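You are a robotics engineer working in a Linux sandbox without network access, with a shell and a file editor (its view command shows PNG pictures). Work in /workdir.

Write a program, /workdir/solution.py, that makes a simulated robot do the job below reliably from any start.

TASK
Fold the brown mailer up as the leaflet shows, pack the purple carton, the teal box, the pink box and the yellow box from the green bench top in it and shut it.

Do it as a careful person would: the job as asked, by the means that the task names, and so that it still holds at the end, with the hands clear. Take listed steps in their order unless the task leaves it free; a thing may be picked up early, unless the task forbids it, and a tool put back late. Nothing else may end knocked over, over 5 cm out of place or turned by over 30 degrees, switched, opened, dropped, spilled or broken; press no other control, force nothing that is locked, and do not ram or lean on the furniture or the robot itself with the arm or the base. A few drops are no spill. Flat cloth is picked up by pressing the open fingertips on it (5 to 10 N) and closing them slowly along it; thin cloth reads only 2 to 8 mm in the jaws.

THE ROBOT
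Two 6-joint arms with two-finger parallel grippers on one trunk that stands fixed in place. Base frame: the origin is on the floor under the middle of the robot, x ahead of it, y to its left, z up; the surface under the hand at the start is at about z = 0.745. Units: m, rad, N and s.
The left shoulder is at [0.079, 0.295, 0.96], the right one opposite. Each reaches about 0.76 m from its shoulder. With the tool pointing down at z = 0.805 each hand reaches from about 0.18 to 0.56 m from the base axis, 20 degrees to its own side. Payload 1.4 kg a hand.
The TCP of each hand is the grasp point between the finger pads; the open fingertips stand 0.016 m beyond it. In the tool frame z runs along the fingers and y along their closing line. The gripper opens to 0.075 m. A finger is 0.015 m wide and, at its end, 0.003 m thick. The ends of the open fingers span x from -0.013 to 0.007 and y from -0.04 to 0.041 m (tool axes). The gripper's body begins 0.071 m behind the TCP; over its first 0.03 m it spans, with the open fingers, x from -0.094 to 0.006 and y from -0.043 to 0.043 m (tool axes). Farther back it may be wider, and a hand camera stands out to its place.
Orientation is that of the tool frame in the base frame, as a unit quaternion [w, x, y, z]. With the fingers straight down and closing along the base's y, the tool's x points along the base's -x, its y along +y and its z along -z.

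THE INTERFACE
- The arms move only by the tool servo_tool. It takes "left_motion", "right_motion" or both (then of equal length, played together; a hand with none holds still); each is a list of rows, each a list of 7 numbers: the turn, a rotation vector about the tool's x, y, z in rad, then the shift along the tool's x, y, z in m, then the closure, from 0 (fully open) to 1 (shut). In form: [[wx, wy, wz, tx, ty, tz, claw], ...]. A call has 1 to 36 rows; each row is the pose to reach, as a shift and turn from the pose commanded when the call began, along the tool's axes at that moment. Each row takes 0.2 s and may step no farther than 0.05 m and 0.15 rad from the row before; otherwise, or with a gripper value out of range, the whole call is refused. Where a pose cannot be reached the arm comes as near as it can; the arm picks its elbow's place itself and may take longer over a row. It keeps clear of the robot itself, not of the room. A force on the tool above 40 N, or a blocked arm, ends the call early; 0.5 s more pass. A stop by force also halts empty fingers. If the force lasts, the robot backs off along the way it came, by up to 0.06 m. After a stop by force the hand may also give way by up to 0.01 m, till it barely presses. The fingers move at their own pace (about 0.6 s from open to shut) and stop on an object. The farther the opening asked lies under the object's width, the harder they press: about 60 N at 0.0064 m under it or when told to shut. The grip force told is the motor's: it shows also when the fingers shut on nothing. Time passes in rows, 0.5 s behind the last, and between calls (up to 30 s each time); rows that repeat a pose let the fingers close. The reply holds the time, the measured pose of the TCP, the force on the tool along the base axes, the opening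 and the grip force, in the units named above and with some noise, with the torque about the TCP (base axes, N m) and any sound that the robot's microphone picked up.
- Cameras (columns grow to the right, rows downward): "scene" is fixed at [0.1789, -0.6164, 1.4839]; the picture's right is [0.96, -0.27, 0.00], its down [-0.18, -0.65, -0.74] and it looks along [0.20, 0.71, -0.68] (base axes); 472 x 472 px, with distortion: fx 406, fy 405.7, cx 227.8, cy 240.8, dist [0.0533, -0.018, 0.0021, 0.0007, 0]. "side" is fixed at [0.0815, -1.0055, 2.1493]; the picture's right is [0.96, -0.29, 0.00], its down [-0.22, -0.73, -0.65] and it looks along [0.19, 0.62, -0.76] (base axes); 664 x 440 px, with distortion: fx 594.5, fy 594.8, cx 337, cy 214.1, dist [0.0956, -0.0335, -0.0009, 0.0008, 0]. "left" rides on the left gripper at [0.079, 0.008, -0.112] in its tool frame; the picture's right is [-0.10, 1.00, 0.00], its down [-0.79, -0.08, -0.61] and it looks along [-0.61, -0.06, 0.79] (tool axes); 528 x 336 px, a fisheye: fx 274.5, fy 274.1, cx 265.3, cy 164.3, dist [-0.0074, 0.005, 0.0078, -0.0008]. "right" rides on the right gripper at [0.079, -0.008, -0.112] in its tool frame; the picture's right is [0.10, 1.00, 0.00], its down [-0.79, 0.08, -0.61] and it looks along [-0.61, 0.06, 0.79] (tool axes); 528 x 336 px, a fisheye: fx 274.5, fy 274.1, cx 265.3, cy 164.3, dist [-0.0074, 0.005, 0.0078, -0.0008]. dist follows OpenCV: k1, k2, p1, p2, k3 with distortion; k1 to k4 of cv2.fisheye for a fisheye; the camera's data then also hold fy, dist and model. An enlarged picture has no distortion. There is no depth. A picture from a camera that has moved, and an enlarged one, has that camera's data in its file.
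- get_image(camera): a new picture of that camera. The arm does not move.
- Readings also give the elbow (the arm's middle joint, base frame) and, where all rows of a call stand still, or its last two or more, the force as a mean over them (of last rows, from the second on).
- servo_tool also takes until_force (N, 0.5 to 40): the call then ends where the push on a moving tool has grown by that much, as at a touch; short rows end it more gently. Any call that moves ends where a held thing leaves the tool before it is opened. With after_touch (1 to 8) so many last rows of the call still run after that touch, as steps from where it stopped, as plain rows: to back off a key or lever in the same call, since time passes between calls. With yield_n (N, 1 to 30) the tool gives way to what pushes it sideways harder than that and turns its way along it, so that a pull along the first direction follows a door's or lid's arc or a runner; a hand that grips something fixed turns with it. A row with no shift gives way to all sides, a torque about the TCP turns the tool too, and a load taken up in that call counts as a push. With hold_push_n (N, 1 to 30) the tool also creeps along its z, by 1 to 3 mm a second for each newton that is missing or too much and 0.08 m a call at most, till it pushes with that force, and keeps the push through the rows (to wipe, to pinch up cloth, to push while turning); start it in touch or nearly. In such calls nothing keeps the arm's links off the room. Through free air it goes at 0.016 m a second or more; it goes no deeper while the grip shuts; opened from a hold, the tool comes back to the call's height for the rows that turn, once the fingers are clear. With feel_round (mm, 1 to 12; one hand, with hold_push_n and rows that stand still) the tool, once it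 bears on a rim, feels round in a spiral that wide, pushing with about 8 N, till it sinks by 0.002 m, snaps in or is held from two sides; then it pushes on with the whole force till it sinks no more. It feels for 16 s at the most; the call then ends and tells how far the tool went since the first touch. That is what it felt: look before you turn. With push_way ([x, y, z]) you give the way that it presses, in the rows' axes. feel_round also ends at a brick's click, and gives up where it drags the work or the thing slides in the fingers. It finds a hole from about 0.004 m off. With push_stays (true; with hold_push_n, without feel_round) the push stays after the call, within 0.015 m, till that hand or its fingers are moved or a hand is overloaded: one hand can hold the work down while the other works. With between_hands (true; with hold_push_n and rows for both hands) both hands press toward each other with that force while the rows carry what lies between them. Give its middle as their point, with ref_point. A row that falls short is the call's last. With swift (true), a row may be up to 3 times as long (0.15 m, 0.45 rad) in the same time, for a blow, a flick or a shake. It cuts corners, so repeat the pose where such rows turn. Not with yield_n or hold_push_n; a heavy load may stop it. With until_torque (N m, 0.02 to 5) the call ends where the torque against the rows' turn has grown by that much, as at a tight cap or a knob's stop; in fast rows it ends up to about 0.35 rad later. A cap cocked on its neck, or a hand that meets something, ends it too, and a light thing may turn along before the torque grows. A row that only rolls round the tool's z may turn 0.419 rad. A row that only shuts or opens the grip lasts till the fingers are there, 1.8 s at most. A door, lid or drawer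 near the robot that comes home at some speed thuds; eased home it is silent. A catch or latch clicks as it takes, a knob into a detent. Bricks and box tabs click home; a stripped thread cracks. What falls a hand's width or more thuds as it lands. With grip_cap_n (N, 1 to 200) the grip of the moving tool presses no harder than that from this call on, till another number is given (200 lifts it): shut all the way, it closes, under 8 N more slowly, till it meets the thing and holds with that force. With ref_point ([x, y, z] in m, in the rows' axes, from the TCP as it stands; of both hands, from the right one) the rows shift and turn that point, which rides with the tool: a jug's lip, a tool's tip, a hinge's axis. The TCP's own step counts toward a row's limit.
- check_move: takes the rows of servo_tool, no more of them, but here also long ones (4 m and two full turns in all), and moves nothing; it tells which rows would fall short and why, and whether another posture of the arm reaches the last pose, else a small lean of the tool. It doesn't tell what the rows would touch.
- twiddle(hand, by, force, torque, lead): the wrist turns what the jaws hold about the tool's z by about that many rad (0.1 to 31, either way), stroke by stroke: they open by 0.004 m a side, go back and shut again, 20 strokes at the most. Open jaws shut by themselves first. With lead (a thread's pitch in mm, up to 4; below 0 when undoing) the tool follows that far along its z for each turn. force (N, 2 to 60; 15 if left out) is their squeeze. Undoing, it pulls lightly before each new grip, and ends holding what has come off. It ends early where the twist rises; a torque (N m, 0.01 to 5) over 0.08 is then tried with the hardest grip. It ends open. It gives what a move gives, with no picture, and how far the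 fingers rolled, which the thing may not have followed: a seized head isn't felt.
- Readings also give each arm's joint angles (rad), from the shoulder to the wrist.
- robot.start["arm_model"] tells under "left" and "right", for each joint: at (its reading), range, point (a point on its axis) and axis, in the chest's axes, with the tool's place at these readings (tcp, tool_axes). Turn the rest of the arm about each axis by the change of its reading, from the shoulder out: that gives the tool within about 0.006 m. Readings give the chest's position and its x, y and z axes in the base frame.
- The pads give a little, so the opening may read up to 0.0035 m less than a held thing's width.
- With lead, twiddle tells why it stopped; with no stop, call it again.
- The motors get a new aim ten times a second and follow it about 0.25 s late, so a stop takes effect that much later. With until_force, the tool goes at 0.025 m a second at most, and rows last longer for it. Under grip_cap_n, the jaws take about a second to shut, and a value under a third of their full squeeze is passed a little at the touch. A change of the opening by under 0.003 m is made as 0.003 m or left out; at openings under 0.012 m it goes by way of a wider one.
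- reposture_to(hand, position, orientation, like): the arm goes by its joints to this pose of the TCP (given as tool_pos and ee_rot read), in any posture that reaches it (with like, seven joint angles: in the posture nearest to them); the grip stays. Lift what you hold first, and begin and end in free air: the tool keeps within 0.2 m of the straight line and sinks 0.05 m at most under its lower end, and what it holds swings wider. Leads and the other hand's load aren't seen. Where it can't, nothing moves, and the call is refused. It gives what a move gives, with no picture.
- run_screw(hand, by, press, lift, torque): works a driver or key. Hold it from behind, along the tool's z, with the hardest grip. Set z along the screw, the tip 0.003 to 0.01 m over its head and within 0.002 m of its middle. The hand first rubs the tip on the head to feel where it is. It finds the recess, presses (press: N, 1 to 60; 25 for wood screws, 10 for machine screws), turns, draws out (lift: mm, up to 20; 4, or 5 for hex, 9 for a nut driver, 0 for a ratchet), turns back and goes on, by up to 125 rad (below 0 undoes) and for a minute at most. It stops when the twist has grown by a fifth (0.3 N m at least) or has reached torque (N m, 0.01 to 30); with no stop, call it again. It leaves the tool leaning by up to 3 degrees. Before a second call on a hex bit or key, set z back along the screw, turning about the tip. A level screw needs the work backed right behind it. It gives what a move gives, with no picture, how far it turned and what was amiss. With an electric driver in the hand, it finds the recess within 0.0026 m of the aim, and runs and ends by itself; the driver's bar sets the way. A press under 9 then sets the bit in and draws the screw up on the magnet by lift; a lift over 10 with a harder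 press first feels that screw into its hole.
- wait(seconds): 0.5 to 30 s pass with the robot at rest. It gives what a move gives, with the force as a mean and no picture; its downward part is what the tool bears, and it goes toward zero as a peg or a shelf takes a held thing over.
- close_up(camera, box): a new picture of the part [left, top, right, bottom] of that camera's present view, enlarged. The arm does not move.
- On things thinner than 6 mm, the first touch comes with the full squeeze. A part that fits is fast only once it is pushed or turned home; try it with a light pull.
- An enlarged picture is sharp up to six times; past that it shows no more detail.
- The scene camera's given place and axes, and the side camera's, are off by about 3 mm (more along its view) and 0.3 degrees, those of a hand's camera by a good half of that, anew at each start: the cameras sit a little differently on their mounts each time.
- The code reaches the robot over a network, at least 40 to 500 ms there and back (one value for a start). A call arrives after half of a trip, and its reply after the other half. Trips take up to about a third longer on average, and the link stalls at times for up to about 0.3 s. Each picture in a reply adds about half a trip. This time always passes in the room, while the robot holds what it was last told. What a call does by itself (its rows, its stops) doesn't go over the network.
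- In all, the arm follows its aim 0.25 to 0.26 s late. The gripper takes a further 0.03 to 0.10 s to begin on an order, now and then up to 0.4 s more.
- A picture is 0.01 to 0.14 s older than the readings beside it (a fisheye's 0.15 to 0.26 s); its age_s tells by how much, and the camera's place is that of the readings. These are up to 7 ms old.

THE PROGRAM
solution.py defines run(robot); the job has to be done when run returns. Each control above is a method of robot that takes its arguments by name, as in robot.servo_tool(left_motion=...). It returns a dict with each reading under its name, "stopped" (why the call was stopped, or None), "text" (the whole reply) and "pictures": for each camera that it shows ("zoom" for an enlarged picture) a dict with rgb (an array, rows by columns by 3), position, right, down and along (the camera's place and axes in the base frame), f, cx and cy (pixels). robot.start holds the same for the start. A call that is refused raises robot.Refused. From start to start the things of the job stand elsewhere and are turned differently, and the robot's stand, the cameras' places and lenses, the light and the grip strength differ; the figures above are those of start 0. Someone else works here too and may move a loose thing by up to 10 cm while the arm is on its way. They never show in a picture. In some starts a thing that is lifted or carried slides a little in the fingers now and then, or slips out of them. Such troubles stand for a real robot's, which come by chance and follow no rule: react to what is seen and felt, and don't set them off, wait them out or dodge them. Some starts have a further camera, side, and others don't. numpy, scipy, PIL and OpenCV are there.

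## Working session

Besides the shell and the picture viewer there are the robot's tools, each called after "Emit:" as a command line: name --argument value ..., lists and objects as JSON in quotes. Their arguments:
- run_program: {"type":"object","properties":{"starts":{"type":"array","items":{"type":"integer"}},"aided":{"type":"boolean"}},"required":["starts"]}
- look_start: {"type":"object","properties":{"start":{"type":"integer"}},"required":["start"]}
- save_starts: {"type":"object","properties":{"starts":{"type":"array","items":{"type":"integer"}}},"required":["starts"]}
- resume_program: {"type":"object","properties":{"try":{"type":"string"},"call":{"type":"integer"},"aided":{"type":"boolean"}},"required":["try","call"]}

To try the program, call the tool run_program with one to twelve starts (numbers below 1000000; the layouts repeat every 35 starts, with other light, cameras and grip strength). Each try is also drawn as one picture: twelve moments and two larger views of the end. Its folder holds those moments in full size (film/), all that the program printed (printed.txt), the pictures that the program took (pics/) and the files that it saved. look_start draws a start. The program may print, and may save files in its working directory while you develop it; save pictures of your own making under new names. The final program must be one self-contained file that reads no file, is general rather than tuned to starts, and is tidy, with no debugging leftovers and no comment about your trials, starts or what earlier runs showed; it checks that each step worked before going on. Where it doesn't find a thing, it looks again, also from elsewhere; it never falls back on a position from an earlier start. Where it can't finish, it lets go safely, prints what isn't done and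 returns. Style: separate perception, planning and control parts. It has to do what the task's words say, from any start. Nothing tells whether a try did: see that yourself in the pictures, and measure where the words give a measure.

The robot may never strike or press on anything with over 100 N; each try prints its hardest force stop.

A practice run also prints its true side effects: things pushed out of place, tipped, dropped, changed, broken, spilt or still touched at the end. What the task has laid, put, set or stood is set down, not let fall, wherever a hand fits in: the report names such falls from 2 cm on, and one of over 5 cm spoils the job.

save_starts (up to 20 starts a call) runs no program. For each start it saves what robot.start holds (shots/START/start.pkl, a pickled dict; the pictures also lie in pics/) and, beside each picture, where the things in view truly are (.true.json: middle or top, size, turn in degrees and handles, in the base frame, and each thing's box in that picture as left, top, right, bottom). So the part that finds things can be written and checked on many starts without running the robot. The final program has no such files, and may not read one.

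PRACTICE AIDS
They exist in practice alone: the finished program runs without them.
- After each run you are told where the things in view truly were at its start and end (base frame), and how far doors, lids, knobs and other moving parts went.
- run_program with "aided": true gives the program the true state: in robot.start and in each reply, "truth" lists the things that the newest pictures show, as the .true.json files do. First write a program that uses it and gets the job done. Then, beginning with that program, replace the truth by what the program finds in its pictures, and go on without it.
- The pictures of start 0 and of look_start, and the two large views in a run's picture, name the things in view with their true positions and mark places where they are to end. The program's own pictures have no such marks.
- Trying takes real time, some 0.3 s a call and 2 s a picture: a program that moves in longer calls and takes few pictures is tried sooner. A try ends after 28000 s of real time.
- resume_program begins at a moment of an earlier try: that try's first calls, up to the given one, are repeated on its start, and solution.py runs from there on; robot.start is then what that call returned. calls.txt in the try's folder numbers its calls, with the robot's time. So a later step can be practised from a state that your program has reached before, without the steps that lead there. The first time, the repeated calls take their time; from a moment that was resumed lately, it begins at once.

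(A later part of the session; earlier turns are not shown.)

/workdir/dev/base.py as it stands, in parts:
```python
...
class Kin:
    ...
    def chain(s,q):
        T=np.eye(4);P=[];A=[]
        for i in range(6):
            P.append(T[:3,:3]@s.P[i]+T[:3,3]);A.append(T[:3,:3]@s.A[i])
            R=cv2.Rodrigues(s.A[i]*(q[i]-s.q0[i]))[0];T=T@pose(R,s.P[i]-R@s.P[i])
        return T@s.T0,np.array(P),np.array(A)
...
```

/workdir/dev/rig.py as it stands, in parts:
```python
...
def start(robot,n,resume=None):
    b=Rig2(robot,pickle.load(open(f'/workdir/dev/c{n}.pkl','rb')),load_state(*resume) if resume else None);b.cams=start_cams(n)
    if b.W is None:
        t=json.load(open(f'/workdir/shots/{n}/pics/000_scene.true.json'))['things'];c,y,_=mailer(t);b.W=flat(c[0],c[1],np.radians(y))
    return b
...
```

```bash
cd /workdir; cat dev/rig.py dev/shape.py
```

```text
from arm import *
KP=np.array([80,80,80,10,10,10.]);FLEX=np.array([1,1,1,7.5,7.5,7.5])*1e-3
class Abort(Exception): pass
class Wp:
    """fingertip pose, opening (mm), force (base axes) exerted at tool point `at` (mm from the tip centre), extra torque"""
    def __init__(s,T,w=None,F=(0,0,0),at=(0,0,0),M=(0,0,0)):
        s.T=T;s.w=w;F=np.asarray(F,float);s.wr=np.r_[F,np.cross(T[:3,:3]@(TIP+np.array(at)/1000),F)+M]
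class Rig2(Rig):
    def __init__(s,robot,cal,state=None):
        super().__init__(robot,cal,state);s.wr={h:np.zeros(6) for h in H};s.bias={h:np.zeros(6) for h in H};s.W=None;s.truth=robot.start.get('truth')
        if state: s.wr,s.W,s.bias=state['wr'],state['W'],state['bias']
        s.t0=time.time()
    def save(s):
        s.states[s.n]=pickle.loads(pickle.dumps({k:getattr(s,k) for k in ('C','g','qd','way','n','wr','W','bias')}));pickle.dump(s.states,open('states.pkl','wb'))
    def track(s):
        if s.truth and any(x['name']=='brown mailer' for x in s.truth):
            c,y,_=mailer(s.truth);s.W=flat(c[0],c[1],np.radians(y))
    def ang(s): return {k.replace('right ','R').replace('left ','L').replace(' wall','').replace(' ','_'):v for k,v in angles(s.truth or []).items()}
    def D(s,v): return s.W[:3,:3]@np.asarray(v,float)
    def ql(s,h):
        q=s.q(h);qc=s.kin[h].ik(s.C[h],q)[0];return q-FLEX*KP*(qc-q)
    def true(s,h,q=None): return true_pose(s.kin[h],s.cal[h],s.ql(h),0)
    def force(s,h):
        q=s.q(h);qc=s.kin[h].ik(s.C[h],q)[0];way=s.way[h];tau=KP*(qc-q-way*np.where(way>0,FRIC_P,FRIC_N));Jm=s.kin[h].jac(q)[1]
        w=1/(KP*FRIC_P);return np.linalg.lstsq(Jm[:3].T*w[:,None],tau*w,rcond=None)[0]
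    def go(s,v=0.15,w=0.7,tag='',hold=0,quiet=False,df=6,fix=False,**kw):
        paths={h:kw.pop(h) for h in H if h in kw};paths={h:(p if isinstance(p,list) else [p]) for h,p in paths.items()}
        cur={h:(s.aim(h),s.wr[h],s.g[h]) for h in paths};R={h:[] for h in paths}
        for i in range(max(len(p) for p in paths.values())):
            nxt={}
            for h,p in paths.items():
                e=p[min(i,len(p)-1)];e=e if isinstance(e,Wp) else Wp(e);nxt[h]=(e.T,e.wr,cur[h][2] if e.w is None else G(e.w))
            k=1
            for h in paths:
                d=inv(cur[h][0])@nxt[h][0];k=max(k,int(np.ceil(max(np.linalg.norm(d[:3,3])/(v*.2),np.linalg.norm(rvec(d[:3,:3]))/(w*.2),np.linalg.norm((cur[h][1]-nxt[h][1])[:3])/df)-1e-6)))
            for h in paths: R[h]+=[(interp(cur[h][0],nxt[h][0],j/k),cur[h][1]+(nxt[h][1]-cur[h][1])*j/k,nxt[h][2]) for j in range(1,k+1)]
            cur=nxt
        out={}
        for h in R:
            q=s.qd[h];way=s.way[h].copy();out[h]=[];ref=s.ql(h) if fix else q.copy()
            for T,wr,g in R[h]:
                qn,e=s.solve(h,T,q)
                if e>2e-3: s.say('!! reach',tag,h,round(e,4),np.round(qn,2));raise Abort
                d=qn-ref;mv=np.abs(d)>.002;way[mv]=np.sign(d[mv]);ref[mv]=qn[mv];q=qn
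                qc=q+way*np.where(way>0,FRIC_P,FRIC_N)*(1+FLEX*KP)+s.kin[h].jac(q)[1].T@wr*(1/KP+FLEX)+s.bias[h]
                if (qc<s.kin[h].rng[:,0]).any() or (qc>s.kin[h].rng[:,1]).any(): s.say('!! limit',tag,h,np.round(qc,2));raise Abort
                out[h].append((s.kin[h].fk(qc),g,q,way.copy(),wr))
            out[h]+=[out[h][-1]]*hold
        cl=min(clearance(s.kin,{h:out[h][i][2] if h in mv else s.qd[h] for h in H},{h:.075*(1-(out[h][i][1] if h in mv else s.g[h])) for h in H}) for i in range(len(next(iter(out.values())))) for mv in ([list(out)]+[[h] for h in out] if len(out)>1 else [list(out)]))
        if cl<8: s.say('!! arms',tag,round(cl))
        for h in out:
            bd=min(body_gap(s.kin[h],e[2],.075*(1-e[1])) for e in out[h])
            if bd<0: s.say('!! body',tag,h,round(bd))
        o2={h:[] for h in out};cur=dict(s.C)
        for i in range(len(next(iter(out.values())))):
            Dl=[inv(cur[h])@out[h][i][0] for h in out];k=int(max(max(np.linalg.norm(d[:3,3])/.049,np.linalg.norm(rvec(d[:3,:3]))/.148) for d in Dl))+1
            for h in out: o2[h]+=[(interp(cur[h],out[h][i][0],j/k),*out[h][i][1:]) for j in range(1,k+1)];cur[h]=out[h][i][0]
        n=len(next(iter(o2.values())))
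        for a in range(0,n,36):
            args={}
            for h in o2:
                Ci=inv(s.C[h]);args[h+'_motion']=[[*rvec((Ci@e[0])[:3,:3]).tolist(),*(Ci@e[0])[:3,3].tolist(),float(e[1])] for e in o2[h][a:a+36]]
            r=s.r.servo_tool(**args,**kw);s.last=r;s.n+=1;s.truth=r.get('truth')
            for h in o2: s.C[h],s.g[h],s.qd[h],s.way[h],s.wr[h]=o2[h][min(a+36,n)-1]
            if r['stopped'] or 'out of reach' in r['text']:
                for h in o2: s.C[h]=s.M(h);s.qd[h]=s.q(h);s.wr[h]=np.zeros(6)
                s.log(tag,list(o2));s.say(r['stopped'])
                if 'until_force' not in kw and 'left the tool' not in (r['stopped'] or ''): raise Abort
                return r
        s.save()
        if not quiet: s.log(tag,list(o2))
        return r
    def log(s,tag,hs=H):
        r=s.last;Wi=inv(s.W);s.save();f=lambda v,d=0:'('+' '.join(f'{x:.{d}f}' for x in v)+')';L=[]
        for h in hs:
            T=Wi@s.tip(h);A=Wi@s.aim(h)
            L.append(f"{h[0]}{f(T[:3,3]*1000)} e{f((T-A)[:3,3]*1000)} r{f(np.degrees(rvec(T[:3,:3]@A[:3,:3].T)))} F{f(Wi[:3,:3]@s.force(h),1)} R{f(Wi[:3,:3]@r[h+'_wrist_force'])} w{r[h+'_grip_width']*1000:.1f}")
        b=brief(r['truth']) if r.get('truth') else '';same=b==getattr(s,'lastb',None);s.lastb=b
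        s.say(f"#{s.n} {tag}",*L,'' if same else '| '+b,*[l for l in r['text'].split('\n') if not l.startswith(('t:','left_','right_','left joints','right joints','chest','stops so far')) and l not in (r['stopped'] or '')])
    def see(s,P=(0,0,20),rad=200,c='scene'):
        cam=s.zoom(c,tf(s.W,np.array(P)/1000),rad/1000);s.save();return cam
    def F(s,p,z,x,w,toward,**k):
        """waypoint that puts the pad of the finger lying on the side `toward` at p"""
        T=s.P(p,z,x);sg=np.sign(T[:3,1]@s.D(toward));F=s.D(k.pop('F',(0,0,0)))
        return Wp(off(T,y=-sg*w/2),k.pop('grip',w),F=F,at=(0,sg*w/2,0),**k)
    def T(s,p,z=(0,0,-1),x=(0,-1,0),w=None,F=(0,0,0)): return Wp(s.P(p,z,x),w,F=s.D(F))
def start(robot,n,resume=None):
    b=Rig2(robot,pickle.load(open(f'/workdir/dev/c{n}.pkl','rb')),load_state(*resume) if resume else None);b.cams=start_cams(n)
    if b.W is None:
        t=json.load(open(f'/workdir/shots/{n}/pics/000_scene.true.json'))['things'];c,y,_=mailer(t);b.W=flat(c[0],c[1],np.radians(y))
    return b
def guarded(f):
    def run(robot):
        try: f(robot)
        except Abort: pass
    return run
def lean(a,d): 
    """tool z that points down and by a degrees toward the horizontal direction d"""
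    return np.array([d[0]*sd(a),d[1]*sd(a),-cd(a)])
HS=np.array([[-3,0,5,9],[-15,0,-30,16],[-85,0,-65,16],[-85,35,-78,14],[-85,-35,-78,14],[-20,35,-82,14],[-20,-35,-82,14],[88,0,-110,16],[35,0,-118,8],[-45,0,-125,32]])/1000
def hull(k,q,w):
    T,P,A=k.chain(q);t=np.linspace(0,1,6)[:,None];c=np.vstack([HS[:2,:3]+[0,w/2,0],HS[:2,:3]-[0,w/2,0],HS[2:,:3]])
    return np.vstack([P[i]+(P[i+1]-P[i])*t for i in (2,3,4)]+[tf(T,c)]),np.r_[np.repeat([.044,.052,.04],6),HS[:2,3],HS[:,3]]
def clearance(kin,q,w):
    (a,r),(b,_)=[hull(kin[h],q[h],w[h]) for h in H];return (np.linalg.norm(a[:,None]-b[None],axis=2)-r[:,None]-r[None]).min()*1000
def body_gap(k,q,w):
    p,r=hull(k,q,w);e=np.maximum(p[:,[0,2]]-[.175,.885],0);d=(np.linalg.norm(e,axis=1)-r).min()
    return 1000*min(d,(np.linalg.norm(p[18:]-k.P[1],axis=1)-r[18:]-.075).min())
from rig import *
def _grid(poly,step=3):
    poly=np.array(poly,np.float32);lo,hi=poly.min(0),poly.max(0)
    P=[(x,y) for x in np.arange(lo[0]+1,hi[0],step*2) for y in np.arange(lo[1]+1,hi[1],step*2) if cv2.pointPolygonTest(poly,(float(x),float(y)),False)>0]
    for a,b in zip(poly,np.roll(poly,-1,0)):
        k=int(np.linalg.norm(b-a)/step)+1;P+=[a+(b-a)*i/k for i in range(k)]
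    return np.c_[np.array(P),np.zeros(len(P))]
GRID={n:_grid(v[1]) for n,v in PANELS.items()}
def hand_sdf(p,w):
    """p in the tip frame (mm); distances to fingers, body, camera"""
    x,y,d=p[:,0],np.abs(p[:,1])-w/2,-p[:,2]
    t=np.interp(d,[0,28,70,87],[2.5,7,25,25]);fl=np.interp(d,[0,8,87],[6,8,88])
    fing=np.max([-d,d-87,x-7,(-x-fl)*.73,-y,(y-t)*.95],0)
    body=np.max([87-d,d-117,x-8,-x-95,np.abs(p[:,1])-50],0)
    mot=np.max([110-d,d-200,np.hypot(x+44,p[:,1])-36],0)
    stick=np.sqrt((x-np.clip(x,0,90))**2+p[:,1]**2+(d-128)**2)-np.interp(x,[55,75],[8,20])
    return fing,np.minimum(np.minimum(body,mot),stick)
CORN=np.array([[x,y,-d] for x in(8,-95) for y in(-50,50) for d in(87,117)]+[[90+a,c,-128+e] for a,c,e in 20*np.r_[np.eye(3),-np.eye(3)]])
def gaps(T,w,ang):
    """T tip pose in the mailer frame (m) -> {panel: (finger gap, body gap)}, lowest point of body"""
    F=panel_frames(ang);Ti=inv(T);out={}
    for n,P in GRID.items():
        f,b=hand_sdf(tf(Ti@F[n],P/1000)*1000,w);out[n]=(f.min()-1.4,b.min()-1.4)
    low=tf(T,np.vstack([CORN,[[-88,s*(w/2+25),-87] for s in(1,-1)]])/1000)[:,2].min()*1000
    return out,low
def grasp(panel,ang,p,d,side,tilt=0):
    """tip pose (mailer frame) on a panel: point p, pointing along d (blank axes), tool y along side*normal"""
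    z=unit([*d,0]);y=np.array([0,0,side*1.]);return panel_frames(ang)[panel]@pose(np.c_[np.cross(y,z),y,z],[p[0]/1000,p[1]/1000,0])
MODEL=pickle.load(open('/workdir/shots/0/start.pkl','rb'))['arm_model'];KIN={h:Kin(MODEL[h]) for h in H}
def reach(h,Ts,w=10,q=None):
    """joint margin, trunk gap, lowest link, joint path"""
    k=KIN[h];qs=[];m=9;bd=999;lo=999
    for i,T in enumerate(Ts):
        T=T@pose(p=-TIP)
        if q is None:
            best=None
            for s6 in(0,1.4,-1.4):
                qq,e=k.ik(T,QMID+[0,0,0,0,0,s6],50)
                if e<1e-3: best=qq;break
            if best is None: return -1,0,0,[]
            q=best
        q,e=k.ik(T,q,30)
        if e>1e-3: return -1+i/len(Ts)*.9,0,0,qs
        qs.append(q);m=min(m,(q-k.rng[:,0]-[0,0,.45,0,0,0]).min(),(k.rng[:,1]-q).min());bd=min(bd,body_gap(k,q,w/1000));p,r=hull(k,q,0);lo=min(lo,(p[:18,2]-r[:18]+.01).min()*1000-745)
    return m,bd,lo,qs
```

```bash
cd /workdir; cat dev/model.py dev/arm.py; cat solution.py
```

```text
from base import *
HALF=0.0014
def _mir(p): return [(-x,y) for x,y in p[::-1]]
_ear=[(95,62.4),(146,62.4),(150,66.4),(150,109.3),(125.3,123.2),(95,125.6)]
RIGHT={
 'front_ear':('front',[(x,-y) for x,y in _ear[::-1]],95),
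 'back_ear':('back',_ear,95),
 'outer':('base',[(98.2,-59),(104,-60.4),(166.2,-60.4),(166.2,60.4),(104,60.4),(98.2,59)],98.2),
 'top':('outer',[(166.2,-56.3),(173.2,-56.1),(173.2,56.1),(166.2,56.3)],166.2),
 'inner':('top',[(173.2,-56.1),(239.5,-53.4),(239.5,-43),(242.4,-41),(242.4,-21.5),(239.5,-19.5),(239.5,19.5),(242.4,21.5),(242.4,41),(239.5,43),(239.5,53.4),(173.2,56.1)],173.2),
 'wing':('lid',[(87.4,130),(96,131),(107,135.5),(117,142.5),(127,152),(137,164),(146.2,178.5),(146.2,215),(87.4,235.5)],87.4)}
PANELS={
 'base':(None,[(-98.2,-59),(98.2,-59),(98.2,59),(-98.2,59)],None),
 'front':('base',[(-95,-127),(-11,-127),(-9.5,-121.5),(-5.5,-117.5),(0,-116),(5.5,-117.5),(9.5,-121.5),(11,-127),(95,-127),(95,-59),(-95,-59)],((0,-59),(-1,0))),
 'back':('base',[(-95,59),(95,59),(95,127),(-95,127)],((0,59),(1,0))),
 'lid':('back',[(-87.4,127),(87.4,127),(87.4,242),(-87.4,242)],((0,127),(1,0))),
 'tuck':('lid',[(-82.6,242),(82.6,242),(82.6,283),(81,291),(76.5,298),(70,302.3),(62,304),(-62,304),(-70,302.3),(-76.5,298),(-81,291),(-82.6,283)],((0,242),(1,0)))}
for n,(par,poly,x) in RIGHT.items():
    for s,side in((1,'R'),(-1,'L')):
        PANELS[n+side]=(par+side if par in RIGHT else par,poly if s>0 else _mir(poly),((s*x,0),(0,-s)))
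def panel_frames(ang):
    F={}
    for n,(par,poly,hinge) in PANELS.items():
        if par is None: F[n]=pose(p=[0,0,HALF]);continue
        p=np.array([*hinge[0],0])/1000;R=cv2.Rodrigues(np.array([*hinge[1],0.])*np.radians(ang.get(n,0)))[0]
        F[n]=F[par]@pose(R,p-R@p)
    return F
def outline(step=5):
    out={}
    polys={n:np.array(v[1],np.float32) for n,v in PANELS.items()}
    for n,poly in polys.items():
        P=[];N=[]
        for a,b in zip(poly,np.roll(poly,-1,0)):
            L=np.linalg.norm(b-a);k=int(round(L/step));d=(b-a)/L;nr=np.array([d[1],-d[0]])
            if L<4: continue
            for i in range(k):
                p=a+(b-a)*(i+.5)/k
                if any(cv2.pointPolygonTest(o,tuple(map(float,p+nr*.7)),False)>0 for m,o in polys.items() if m!=n): continue
                P.append([*p,0]);N.append([*nr,0])
        if P: out[n]=(np.array(P)/1000,np.array(N))
    return out
OUT=outline()
def chroma(rgb):
    f=rgb.astype(np.float32);return (f[...,0]-f[...,1])/(f[...,0]+f[...,1]+20)
def sample(img,uv):
    return cv2.remap(img,uv[...,0].astype(np.float32),uv[...,1].astype(np.float32),cv2.INTER_LINEAR,borderMode=cv2.BORDER_CONSTANT,borderValue=float('nan'))
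def fit_flat(cam,W,T=None,ranges=(40,30,20,12,8,5,4,3)):
    """camera pose against the flat blank at W"""
    T=cam.T.copy() if T is None else T.copy();ch=cv2.GaussianBlur(chroma(cam.rgb),(0,0),.8)
    P=tf(W,np.vstack([v[0] for v in OUT.values()])+[0,0,HALF]);N=np.vstack([v[1] for v in OUT.values()])@W[:3,:3].T
    for r in ranges:
        Q=P+np.outer(np.where(((T[:3,3]-P)*N).sum(1)>0,-1,1),[0,0,HALF])
        u=cam.proj(Q,T);t=cam.proj(Q+np.cross([0,0,1],N)*1e-3,T)-u;n=np.c_[t[:,1],-t[:,0]];n/=np.linalg.norm(n,axis=1)[:,None]
        n*=np.sign((n*(cam.proj(Q+N*1e-3,T)-u)).sum(1))[:,None]
        s=np.arange(-r-3,r+3.1,.5);v=sample(ch,u[:,None]+n[:,None]*s[None,:,None])
        g=v[:,:-6]-v[:,6:];g=np.nan_to_num(g)
        g[(v[:,:-6]<0.02)|(v[:,6:]>-0.03)]=0
        sc=s[3:-3];j=np.argmax(g*(1-.3*np.abs(sc)/r),1);gm=g[np.arange(len(j)),j];ok=gm>.08
        wgt=np.clip(g-gm[:,None]*.5,0,None)*(np.abs(sc[None]-sc[j][:,None])<3);d=(wgt*sc).sum(1)/(wgt.sum(1)+1e-9)
        Jm=[]
        for k in range(6):
            e=np.zeros(6);e[k]=1e-4;Jm.append(((cam.proj(Q,T@pose(rot(e[3:]),e[:3]))-u)*n).sum(1)/1e-4)
        Jm=np.array(Jm).T[ok];d=d[ok];x=np.zeros(6)
        for it in range(6):
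            res=d-Jm@x;w=1/(1+(res/(r*.25 if it else r))**2)
            pr=np.diag([1/.01**2]*3+[1/.05**2]*3)*(r*r if r>8 else .1)
            x=np.linalg.solve(Jm.T@(Jm*w[:,None])+pr,Jm.T@(w*d))
        T=T@pose(rot(x[3:]),x[:3])
    return T,int(ok.sum()),float(np.median(np.abs(res)))
def draw(cam,W,ang={},T=None,scale=1,img=None,col=(0,0,255)):
    im=cv2.resize(cam.rgb[:,:,::-1],None,fx=scale,fy=scale,interpolation=cv2.INTER_CUBIC) if img is None else img
    F=panel_frames(ang)
    for n,(P,N) in OUT.items():
        for u in cam.proj(tf(W@F[n],P),T):
            if np.abs(u).max()<5000: cv2.circle(im,tuple(int(v) for v in (u+.5)*scale),1,col,-1)
    return im
from model import *
from scipy.optimize import least_squares
FRIC_P=np.array([8,23,15,22,18,20])*1e-3
FRIC_N=np.array([6,29,20,27,20,20])*1e-3
TIP=np.array([-0.001,0,0.016])
QMID=np.array([.5,.5,1.6,.8,1.57,0])
def grav(T,P,A):
    pts=[(P[1]+P[2])/2,(P[2]+P[3])/2,P[4],tf(T,[-.044,0,-.1])];tau=np.zeros(6)
    for p,mm,f in zip(pts,[1.4,1.0,.7,.9],[1,2,3,5]):
        d=p-P[:f+1];tau[:f+1]+=-9.81*mm*(A[:f+1,0]*d[:,1]-A[:f+1,1]*d[:,0])
    return tau
# calibration vector: offsets 6, sag 3, play 1, base 6, mount 6
PRIOR=np.r_[.02,.03,.03,.08,.03,.04, .05,.08,.1, .003, .01,.01,.006,.005,.005,.01, .002,.002,.003,.003,.003,.003]
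def true_pose(kin,p,q,way=0):
    g=grav(*kin.chain(q));d=p[:6]-p[9]*np.asarray(way,float);d[1:4]+=p[6:9]*(g[1:4]-[8,5,.8])*.01
    return pose(rot(p[13:16]),p[10:13]+[.3,0,.8]-rot(p[13:16])@[.3,0,.8])@kin.fk(q+d)
def calibrate(kin,data):
    def f(x,show=False):
        out=[]
        for q,way,Tt in data:
            P=true_pose(kin,x,q,way)@pose(rot(x[19:22]),x[16:19]);out.append(np.r_[(P-Tt)[:3,3]*1000,rvec(P[:3,:3]@Tt[:3,:3].T)*200]/.5)
        return np.array(out)*.5 if show else np.r_[np.ravel(out),x/PRIOR]
    x=least_squares(f,np.zeros(22)).x
    return x,f(x,True)
class Rig(Bot):
    def __init__(s,robot,cal,state=None):
        super().__init__(robot);s.cal=cal;s.way={h:np.zeros(6) for h in H};s.out=open('log.txt','w')
        s.qd={h:s.q(h) for h in H};s.states={}
        if state: s.C,s.g,s.qd,s.way,s.n=[state[k] for k in ('C','g','qd','way','n')]
        s.qc={h:s.kin[h].ik(s.C[h],s.q(h))[0] for h in H}
    def say(s,*a): print(*a,file=s.out,flush=True)
    def true(s,h,q=None): return true_pose(s.kin[h],s.cal[h],s.q(h) if q is None else q,s.way[h])
    def tip(s,h): return s.true(h)@pose(p=TIP)
    def aim(s,h): return true_pose(s.kin[h],s.cal[h],s.qd[h])@pose(p=TIP)
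    def solve(s,h,T,q):
        T=T@pose(p=-TIP);k=s.kin[h]
        for _ in range(3):
            q,e=k.ik(T@inv(true_pose(k,s.cal[h],q))@k.fk(q),q)
        return q,e
    def move(s,v=0.15,w=0.6,tag='',ff=1.0,hold=0,**kw):
        """fingertip paths in true coordinates"""
        paths={h:kw.pop(h) for h in H if h in kw};paths={h:(p if isinstance(p,list) else [p]) for h,p in paths.items()}
        C=s.C;s.C={h:s.aim(h) for h in H};R=s.rows(paths,v,w);s.C=C
        out={};qs={}
        for h in R:
            q=s.qd[h];way=s.way[h].copy();out[h]=[];qs[h]=[];worst=0;ref=q.copy()
            for T,g in R[h]:
                qn,e=s.solve(h,T,q);worst=max(worst,e);d=qn-ref;mv=np.abs(d)>.0015;way[mv]=np.sign(d[mv]);ref[mv]=qn[mv];q=qn
                qc=q+ff*way*(np.where(way>0,FRIC_P,FRIC_N)+s.cal[h][9]);out[h].append((s.kin[h].fk(qc),g));qs[h].append((q,way.copy()))
            out[h]+=[out[h][-1]]*hold;qs[h]+=[qs[h][-1]]*hold
            if worst>1e-3: s.say('!! reach',tag,h,round(worst,4),np.round(q,2))
        o2={h:[] for h in out};q2={h:[] for h in out};cur=dict(s.C)
        for i in range(len(next(iter(out.values())))):
            D=[inv(cur[h])@out[h][i][0] for h in out];k=int(max(max(np.linalg.norm(d[:3,3])/.049,np.linalg.norm(rvec(d[:3,:3]))/.148) for d in D))+1
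            for h in out:
                o2[h]+=[(interp(cur[h],out[h][i][0],j/k),out[h][i][1]) for j in range(1,k+1)];q2[h]+=[qs[h][i]]*k;cur[h]=out[h][i][0]
        out,qs=o2,q2
        n=len(next(iter(out.values())))
        for a in range(0,n,36):
            args={}
            for h in out:
                Ci=inv(s.C[h]);args[h+'_motion']=[[*rvec((Ci@T)[:3,:3]).tolist(),*(Ci@T)[:3,3].tolist(),float(g)] for T,g in out[h][a:a+36]]
            r=s.r.servo_tool(**args,**kw);s.last=r;s.n+=1
            for h in out:
                s.C[h],s.g[h]=out[h][min(a+36,n)-1];s.qd[h],s.way[h]=qs[h][min(a+36,n)-1]
            if r['stopped']:
                for h in out: s.C[h]=s.M(h);s.qd[h]=s.q(h)
                s.say(r['stopped'])
                break
        s.log(tag,list(out));return r
    def save(s):
        s.states[s.n]=pickle.loads(pickle.dumps({k:getattr(s,k) for k in ('C','g','qd','way','n')}));pickle.dump(s.states,open('states.pkl','wb'))
    def log(s,tag,hs=H):
        r=s.last;Wi=inv(s.W);s.save()
        s.raw=getattr(s,'raw',[]);s.raw+=[(h,s.q(h),s.kin[h].ik(s.C[h],s.q(h))[0],np.r_[r[h+'_wrist_force'],r.get(h+'_wrist_torque',[0,0,0])]) for h in H];pickle.dump(s.raw,open('raw.pkl','wb'))
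        for h in hs:
            T=Wi@s.tip(h);A=Wi@s.aim(h)
            s.say(f"#{s.n} t={r['t']} {tag} {h[0]} tip={np.round(T[:3,3]*1000,1)} err={np.round((T-A)[:3,3]*1000,1)} dR={np.round(np.degrees(rvec(T[:3,:3]@A[:3,:3].T)),1)} F={np.round(Wi[:3,:3]@r[h+'_wrist_force'],1)} w={r[h+'_grip_width']}",*[l for l in r['text'].split('\n') if not l.startswith(('t:','left_','right_','left joints','right joints','chest')) and l not in (r['stopped'] or '') and not l.startswith('stops so far')])
        if r.get('truth'): s.say('     ',brief(r['truth']))
    def see(s,tag='',P=(0,0,.02),rad=.2,c='scene'):
        cam=s.zoom(c,tf(s.W,P),rad);s.save()
        if s.truth: s.say(f'  pic {s.n}',tag,mailer(s.truth),{k.replace('right ','R').replace('left ','L').replace(' wall',''):v for k,v in angles(s.truth).items() if abs(v)>.5})
        return cam
    def P(s,p,z=(0,0,-1),x=(0,-1,0)):
        return s.W@pose(frame(z,x),np.array(p)/1000)
def load_state(run,n): return pickle.load(open(f'/workdir/runs/{run}/states.pkl','rb'))[n]
def sd(a): return np.sin(np.radians(a))
def cd(a): return np.cos(np.radians(a))
DOWN=frame([0,0,-1],[-1,0,0])
def auto_cal(b,n=8):
    views=[(.00,.15,.90,0,0,0),(.10,.14,.84,-.5,-.3,1.4),(-.02,.17,.83,-.6,0,1.5),(.06,.12,.83,0,-.5,.7),(-.03,.13,.85,0,0,-.1),(.08,.18,.88,-.3,-.6,0),(.0,.19,.82,.15,-.1,1.2),(.04,.12,.86,-.7,-.2,.6)]
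    data={h:[] for h in H};c=b.W[:3,3];cx=np.clip(c[0],.36,.42);cy=np.clip(c[1],-.05,.08)
    for dx,dy,z,rx,ry,rz in views[:n]:
        T={h:(pose(rot([rx*sg,ry,0])@rot([0,0,-sg*rz])@DOWN,[cx+dx,cy+sg*dy,z]),1) for h,sg in(('left',1),('right',-1))}
        b.move(**T,hold=1,v=.2,w=.7,tag='cal')
        for h in H:
            cam=b.pic(h);Tc,k,res=fit_flat(cam,b.W);Tt=Tc@inv(cam.T)@b.M(h);b.say(h,k,round(res,2))
            if k>60 and res<.5: data[h].append((b.q(h),b.way[h].copy(),Tt))
    cal={}
    for h in H:
        cal[h],o=calibrate(b.kin[h],data[h]);b.say(np.round(cal[h]*1000,1),o.std(0))
    pickle.dump(data,open('caldata.pkl','wb'));pickle.dump(cal,open('cal.pkl','wb'));b.cal=cal;b.save()

def begin(robot,start,W,resume=None):
    b=Rig(robot,pickle.load(open(f'/workdir/dev/c{start}.pkl','rb')),load_state(*resume) if resume else None);b.cams=start_cams(start);b.W=flat(W[0],W[1],np.radians(W[2]));return b
def off(T,x=0,y=0,z=0): return T@pose(p=np.array([x,y,z])/1000)
def G(w): return 1-w/75
def hz(b,h,box=(150,60,380,290),tag=''):
    r=b.r.close_up(camera=h,box=list(box));b.n+=1;b.truth=r.get('truth');b.save()
    if b.truth: b.say(f'  pic {b.n}',tag,mailer(b.truth),{k.replace('right ','R').replace('left ','L').replace(' wall',''):v for k,v in angles(b.truth).items() if abs(v)>.15})

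def brief(t):
    c,y,tl=mailer(t) if any(x['name']=='brown mailer' for x in t) else ('','','')
    return f"{c} {y} {tl} "+' '.join(f"{k.replace('right ','R').replace('left ','L').replace(' wall','').replace(' ','_')}={v}" for k,v in sorted(angles(t).items()) if abs(v)>.5)

def about(T,p,axis,deg):
    R=rot(unit(axis)*np.radians(deg));p=np.asarray(p,float);return pose(R,p-R@p)@T
import sys; sys.path.insert(0,'/workdir/dev')
from shape import *
RESUME=('031_start24',31)
@guarded
def run(robot):
    b=start(robot,24,RESUME);d=(-sd(30),cd(30));b.W=flat(.417,-.006,np.radians(-85))
    def Gp(t,w,back=0): return Wp(b.W@off(grasp('front',{'front':t},(80,-107),d,-1),z=-back),w)
    def Pu(t,f,gap=0,r=52):
        u=np.array([0,-cd(t),sd(t)]);n=np.array([0,sd(t),cd(t)]);E=np.array([-20,-59,1.4])+r*u-(3+gap)*n
        return b.T(E,unit([.3,.2,-1]),(0,-1,0),0,F=f*n)
    b.go(left=[Pu(126,0,70),Pu(126,0,15)],tag='near');b.go(left=[Pu(126,0,0),Pu(128,3.5)],v=.03,hold=1,tag='on')
    b.go(right=[Gp(126,20),Gp(126,20),Wp(pose(p=b.D((.015,.008,.014)))@Gp(118,20).T,30),Wp(pose(p=b.D((.05,-.01,.04)))@Gp(100,20).T,40)],v=.05,hold=1,tag='off');b.go(right=b.T([200,-60,150]))
    b.track()
    def arc(t0,t1,f0,f1,tag,hold=1): b.go(left=[Pu(t,f) for t,f in zip(np.linspace(t0,t1,8),np.linspace(f0,f1,8))],v=.03,hold=hold,tag=tag);b.track()
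    arc(128,150,3.5,4,'150');arc(150,176,4,6,'176');b.see((0,-40,20),130)
    arc(176,140,5,3,'140');arc(140,110,3,1,'110');arc(110,70,1,0,'70')
    arc(70,130,0,3.5,'130');arc(130,176,3.5,6,'176');b.go(left=Pu(176,6),hold=35,tag='held');robot.wait(seconds=20);b.n+=1
    arc(176,140,5,3,'140');arc(140,110,3,1,'110');arc(110,70,1,0,'70');b.go(left=Pu(70,0),hold=35,tag='rest');b.see((0,-40,20),130)
```

View /workdir/start0/pics/000_scene.png

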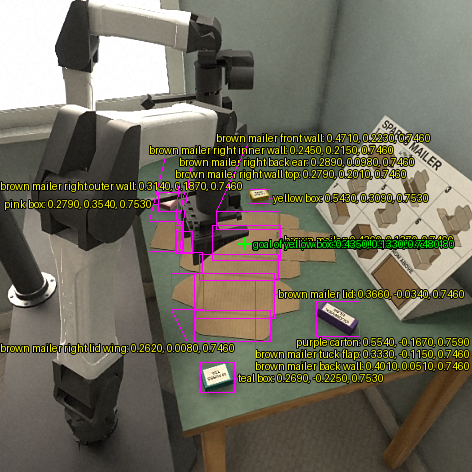

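```bash
cd /workdir; ls v runs | head -100; cat runs/031_start24/log.txt | cut -c1-220 | tail -30; cat shots/24/pics/000_scene.true.json | head -c 3000
```

```text
runs:
003_start3
004_start3
005_start13
006_start21
007_start13
008_start13
009_start13
010_start13
011_start24
012_start24
013_start24
014_start24
015_start24
016_start24
017_start24
018_start13
019_start13
020_start13
021_start13
022_start13
023_start13
024_start13
025_start13
026_start24
027_start24
028_start24
029_start24
030_start24
031_start24
032_start24

v:
a.png
b.png
rect.png
#12  r(95 -135 50) e(11 -6 -13) r(-2 -3 -1) F(-1.7 1.3 -0.4) R(-1 0 4) w45.1 | [0.457, -0.007, 0.747] -87.0 0 front=15.3
!! body around right -7
#13 around r(77 -104 16) e(-3 1 -1) r(-0 0 0) F(1.7 -2.7 2.5) R(1 -3 4) w24.0 | [0.459, -0.006, 0.747] -87.0 0 front=15.3
!! body grip right 0
#15 grip r(66 -88 34) e(-14 17 17) r(5 2 1) F(3.0 -5.6 0.6) R(0 -2 3) w3.3 | [0.473, 0.002, 0.746] -87.0 0 front=35.8
#17 to 70 r(73 -75 50) e(-7 -0 3) r(-1 2 1) F(0.8 0.3 -7.2) R(3 -6 8) w2.9 | [0.478, 0.002, 0.746] -87.0 0 front=67.9
#18 open r(84 -103 28) e(4 -7 -4) r(-1 -1 0) F(-2.1 5.3 -3.1) R(-0 -0 5) w59.8 | [0.482, -0.001, 0.747] -85.0 0 front=28.9
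#19 regrip r(80 -98 36) e(0 -2 4) r(1 0 1) F(-2.3 6.0 -5.2) R(1 -2 4) w2.6 | [0.483, 0.002, 0.747] -85.0 0 front=38.4 Rfront_ear=1.0
#20 to 70 r(78 -75 47) e(-2 0 0) r(-1 1 -1) F(0.6 -0.8 -5.7) R(1 -4 6) w2.9 | [0.488, 0.006, 0.746] -86.0 0 front=68.7 Rfront_ear=1.1
#21 held r(79 -77 47) e(-1 -1 1) r(-1 1 -0) F(0.1 -0.1 -6.6) R(5 -7 10) w2.9 | [0.49, 0.007, 0.746] -87.0 0 front=69.5 Rfront_ear=0.7
#22 open r(81 -95 33) e(1 -2 -3) r(-0 -1 0) F(-0.5 1.2 -0.7) R(1 2 4) w59.8 | [0.489, 0.005, 0.747] -86.0 0 front=30.4
#23 regrip r(81 -95 34) e(1 1 2) r(1 -0 0) F(-1.2 2.4 -2.5) R(0 2 3) w2.9 | [0.491, 0.005, 0.747] -86.0 0 front=39.1
#24 to 100 r(81 -52 46) e(1 -1 -3) r(-0 0 -0) F(0.5 -0.8 -4.5) R(0 -7 5) w2.9 | [0.491, 0.006, 0.747] -87.0 0 front=99.3
#25 open r(82 -87 38) e(2 -1 -3) r(-0 -0 0) F(0.5 -1.2 1.0) R(0 1 4) w59.8 | [0.494, 0.003, 0.747] -85.0 0 front=48.6
#26 regrip r(83 -89 36) e(3 1 -1) r(1 -0 -0) F(-0.8 0.5 -1.6) R(-0 -1 2) w2.9 | [0.494, 0.003, 0.747] -85.0 0 front=47.7
#27 to 100 r(81 -54 44) e(1 -3 -5) r(-1 -0 -0) F(0.8 -0.9 -3.4) R(1 -8 3) w2.9 | [0.492, 0.003, 0.747] -86.0 0 front=99.5
#28 held r(80 -51 45) e(0 -0 -4) r(0 -0 0) F(0.9 -1.0 -3.5) R(-1 9 3) w2.9 | [0.493, 0.003, 0.747] -86.0 0 front=98.9
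#29 open r(81 -83 43) e(1 -0 -0) r(-0 0 -0) F(-0.3 0.2 0.1) R(-2 5 -3) w59.8 | [0.49, -0.001, 0.746] -85.0 0 front=56.9
#30 regrip r(81 -84 43) e(1 1 2) r(1 -0 -0) F(-1.2 1.8 -2.4) R(-3 4 -0) w2.6 | [0.493, 0.0, 0.747] -85.0 0 front=56.3
#31 to 130 r(78 -104 39) e(-2 14 1) r(3 1 -0) F(-0.3 -2.4 -7.6) R(1 -8 7) w2.6 | [0.417, -0.006, 0.747] -85.0 0 front=126.3 Rback_ear=0.7 Router=0.6
#32 open r(80 -69 48) e(-0 2 -0) r(0 0 -0) F(0.6 -1.2 1.4) R(-1 6 -1) w59.8 | [0.423, -0.008, 0.747] -81.0 0 front=66.3 Rback_ear=0.7
#33 regrip r(81 -75 47) e(1 3 2) r(1 -0 0) F(-0.2 -0.6 0.2) R(-3 4 1) w2.6 | [0.427, -0.007, 0.747] -81.0 0 front=65.9 Rback_ear=0.7
!! reach to 130 right 0.0245 [ 0.38  1.27  0.71  1.54  0.93 -1.36]
{"time_s": 0.0, "things": [{"name": "brown mailer", "centre": [0.458, -0.006, 0.746], "size": [0.196, 0.118, 0.003], "yaw": -87.0, "tilt": 0, "foot_top_z": [0.745, 0.748], "box": [169, 246, 243, 332]}, {"name": "purple carton", "centre": [0.341, -0.218, 0.759], "size": [0.028, 0.082, 0.028], "yaw": -82.0, "tilt": 0, "foot_top_z": [0.745, 0.773], "box": [139, 372, 188, 408]}, {"name": "brown mailer inside", "top": [0.462, -0.006, 0.748], "size": [0.152, 0.091], "yaw": -87.0}, {"name": "teal box", "centre": [0.63, -0.205, 0.753], "size": [0.04, 0.056, 0.016], "yaw": -29.0, "tilt": 0, "foot_top_z": [0.745, 0.761], "box": [297, 333, 322, 367]}, {"name": "pink box", "centre": [0.526, 0.39, 0.753], "size": [0.042, 0.062, 0.017], "yaw": -1.0, "tilt": 0, "foot_top_z": [0.745, 0.762], "box": [191, 154, 210, 175]}, {"name": "yellow box", "centre": [0.625, 0.235, 0.753], "size": [0.038, 0.052, 0.016], "yaw": 108.0, "tilt": 0, "foot_top_z": [0.745, 0.761], "box": [236, 187, 260, 207]}, {"name": "brown mailer right front ear", "centre": [0.373, -0.132, 0.746], "handles": [[0.378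, -0.153, 0.746]], "moves": "turns", "axis": [-1.0, -0.05, 0.0], "pivot": [0.37, -0.106, 0.746], "now": -0.0, "shut_open": [90.0, 0.0], "box": [156, 331, 192, 362]}, {"name": "brown mailer front wall", "centre": [0.366, -0.011, 0.746], "moves": "turns", "axis": [-0.05, 1.0, 0.0], "pivot": [0.399, -0.009, 0.746], "now": 0.0, "shut_open": [90.0, 0.0], "box": [143, 259, 188, 339]}, {"name": "brown mailer right outer wall", "centre": [0.465, -0.139, 0.746], "moves": "turns", "axis": [-1.0, -0.05, 0.0], "pivot": [0.463, -0.104, 0.746], "now": -0.0, "shut_open": [90.0, 0.0], "box": [189, 317, 254, 363]}, {"name": "brown mailer right wall top", "centre": [0.467, -0.176, 0.746], "moves": "turns", "axis": [-1.0, -0.05, 0.0], "pivot": [0.467, -0.172, 0.746], "now": 0.0, "shut_open": [90.0, 0.0], "box": [198, 346, 253, 365]}, {"name": "brown mailer left front ear", "centre": [0.36, 0.11, 0.746], "handles": [[0.363, 0.131, 0.746]], "moves": "turns", "axis": [1.0, 0.05, 0.0], "pivot": [0.359, 0.083, 0.746], "now": -0.0, "shut_open": [90.0, 0.0], "box": [140, 242, 168, 264]}, {"name": "brown mailer right inner wall", "centre": [0.469, -0.213, 0.746], "handles": [[0.471, -0.238, 0.746]], "moves": "turns", "axis": [-1.0, -0.05, 0.0], "pivot": [0.467, -0.179, 0.746], "now": 0.0, "shut_open": [90.0, 0.0], "box": [198, 350, 263, 399]}, {"name": "brown mailer left outer wall", "centre": [0.451, 0.126, 0.746], "moves": "turns", "axis": [1.0, 0.05, 0.0], "pivot": [0.453, 0.092, 0.746], "now": -0.0, "shut_open": [90.0, 0.0], "box": [163, 225, 218, 258]}, {"name": "brown mailer right back ear", "centre": [0.556, -0.123, 0.746], "handles": [[0.553, -0.143, 0.746]], "moves": "turns", "axis": [-1.0, -0.05, 0.0], "pivot": [0.557, -0.096, 0.746], "now": 0.0, "shut_open": [90.0, 0.0], "box": [244, 308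, 276, 338]}, {"name": "brown mailer back wall", "centre": [0.551, -0.001, 0.746], "moves": "turns", "axis": [0.05, 
```

```bash
cd /workdir; cat > /tmp/g.py <<'E'
import sys; sys.path.insert(0,'/workdir/dev')
from shape import *
for h in H:
    k=KIN[h]
    T,P,A=k.chain(np.array([0,0,np.pi/2,0,np.pi/2,0]))
    print(h,k.q0);print(np.c_[P,A]);print(T)
m=pickle.load(open('/workdir/shots/7/start.pkl','rb'))['arm_model']
k=Kin(m['right']);T,P,A=k.chain(np.array([0,0,np.pi/2,0,np.pi/2,0]));print(np.c_[P,A]);print(T)
print(m['right'])
E
python3 /tmp/g.py; cat tools/show.sh tools/dry.py; ls pics | head
```

```text
left [0.2588 0.199  1.5425 1.3884 1.5574 0.2522]
[[ 0.06    0.3     0.9191  0.      0.     -1.    ]
 [ 0.08    0.3     0.96    0.      1.      0.    ]
 [ 0.08    0.3     1.224   0.      1.     -0.    ]
 [ 0.325   0.3     1.284   0.      1.     -0.    ]
 [ 0.3989  0.3     1.3235 -0.     -0.      1.    ]
 [ 0.4343  0.3     1.284  -1.     -0.     -0.    ]]
[[ 0.     -0.      1.      0.5653]
 [ 0.      1.      0.      0.2999]
 [-1.      0.      0.      1.2401]
 [ 0.      0.      0.      1.    ]]
right [0.7704 0.289  1.5888 1.2533 1.5916 0.751 ]
[[ 0.06   -0.3     0.9191  0.      0.      1.    ]
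 [ 0.0799 -0.3     0.96   -0.0001  1.      0.    ]
 [ 0.0799 -0.3     1.224  -0.0001  1.     -0.    ]
 [ 0.325  -0.3     1.284  -0.0001  1.     -0.    ]
 [ 0.399  -0.2999  1.3235  0.      0.0001 -1.    ]
 [ 0.4343 -0.3     1.2841  1.      0.0001  0.    ]]
[[ 0.     -0.0001  1.      0.5652]
 [ 0.0001  1.      0.0001 -0.3   ]
 [-1.      0.0001  0.      1.2401]
 [ 0.      0.      0.      1.    ]]
[[ 0.06   -0.3     0.9191  0.      0.      1.    ]
 [ 0.0799 -0.3     0.96    0.0001  1.      0.    ]
 [ 0.08   -0.2999  1.224   0.0001  1.      0.    ]
 [ 0.325  -0.3     1.284   0.0001  1.     -0.    ]
 [ 0.3989 -0.3     1.3235  0.      0.     -1.    ]
 [ 0.4342 -0.3     1.284   1.     -0.0001  0.    ]]
[[ 0.      0.      1.      0.5652]
 [ 0.      1.     -0.     -0.3   ]
 [-1.      0.      0.      1.24  ]
 [ 0.      0.      0.      1.    ]]
{'at': [-0.46914, 0.10681, 0.0, 1.69786, 1.36904, 1.59314, -0.45728], 'range': [[-2.58309, 3.01942], [-1.53589, 2.05949], [0.0, 0.0], [0.03491, 3.05433], [-1.53589, 1.53589], [0.03491, 3.10669], [-2.05949, 2.05949]], 'point': [[0.06, -0.3, -0.0409], [0.0778, -0.309, 0.0], [0.0778, -0.309, 0.0], [0.103, -0.3217, 0.2625], [0.3279, -0.4358, 0.2641], [0.361, -0.4526, 0.1889], [0.3244, -0.4349, 0.1549]], 'axis': [[0.0, 0.0, 1.0], [0.4522, 0.8919, 0.0], [0.0, 0.0, 0.0], [0.4522, 0.8919, 0.0], [0.4522, 0.8919, 0.0], [-0.8915, 0.452, 0.0321], [-0.0387, -0.0054, -0.9992]], 'slides': [False, False, False, False, False, False, False], 'tcp': [0.2754, -0.4351, 0.0257], 'tool_axes': [[-0.9992, 0.0117, 0.0386], [0.0115, 0.9999, -0.0058], [-0.0387, -0.0054, -0.9992]]}
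cd /workdir; rm -f v/a.png; R=$(sh tools/last.sh); cat $R/log.txt; python3 tools/mont.py v/a.png ${1:-4} ${2:-0.8} $(ls $R/pics/*${3:-zoom}.png | grep -v /000_)
import sys,os,runpy; sys.path.insert(0,'/workdir/dev')
from arm import *
class Mock:
    class Refused(Exception): pass
    def __init__(s,n,state=None):
        s.start=pickle.load(open(f'/workdir/shots/{n}/start.pkl','rb'));s.kin={h:Kin(s.start['arm_model'][h]) for h in H}
        s.C={h:read_pose(s.start,h) for h in H};s.q={h:np.array(s.start[h+'_joint angles'])[J] for h in H};s.t=0;s.w={h:.075 for h in H};s.pics=s.start['pictures']
        if state:
            s.C=dict(state['C']);s.q=dict(state['qd']);s.start=s.reply()
    def reply(s):
        r={'stopped':None,'text':'','t':round(s.t,1)}
        for h in H:
            T=s.kin[h].fk(s.q[h]);w=Ro.from_matrix(T[:3,:3]).as_quat()
            r.update({h+'_tool_pos':T[:3,3],h+'_ee_rot':[w[3],*w[:3]],h+'_wrist_force':[0,0,0],h+'_grip_width':s.w[h],h+'_joint angles':np.insert(s.q[h],2,0)})
        return r
    def servo_tool(s,**kw):
        for h in H:
            if h+'_motion' not in kw: continue
            rows=kw[h+'_motion'];assert 1<=len(rows)<=36;C=s.C[h]
            for r in rows:
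                T=C@pose(rot(r[:3]),r[3:6]);D=inv(s.C[h])@T;assert np.linalg.norm(D[:3,3])<=.05 and np.linalg.norm(rvec(D[:3,:3]))<=.15
                s.C[h]=T;q,_=s.kin[h].ik(T,s.q[h]);s.q[h]=np.clip(s.q[h],q-FRIC_P,q+FRIC_N);s.w[h]=.075*(1-r[6])
        s.t+=len(rows)*.2+.7
        return s.reply()
    def wait(s,seconds): return s.reply()
    def close_up(s,**k): return {'pictures':{'zoom':s.pics['scene']}}
    def get_image(s,camera): return {'pictures':{camera:s.pics[camera]}}
if __name__=='__main__':
    os.makedirs('/tmp/dry',exist_ok=True);os.chdir('/tmp/dry')
    m=runpy.run_path('/workdir/solution.py')
    st=load_state(*m['RESUME']) if m.get('RESUME') else None
    m['run'](Mock(int(sys.argv[1]),st))
    L=open('log.txt').read().split('\n');print('\n'.join([l for l in L if '!!' in l or len(sys.argv)>2]+L[-2:]))
```

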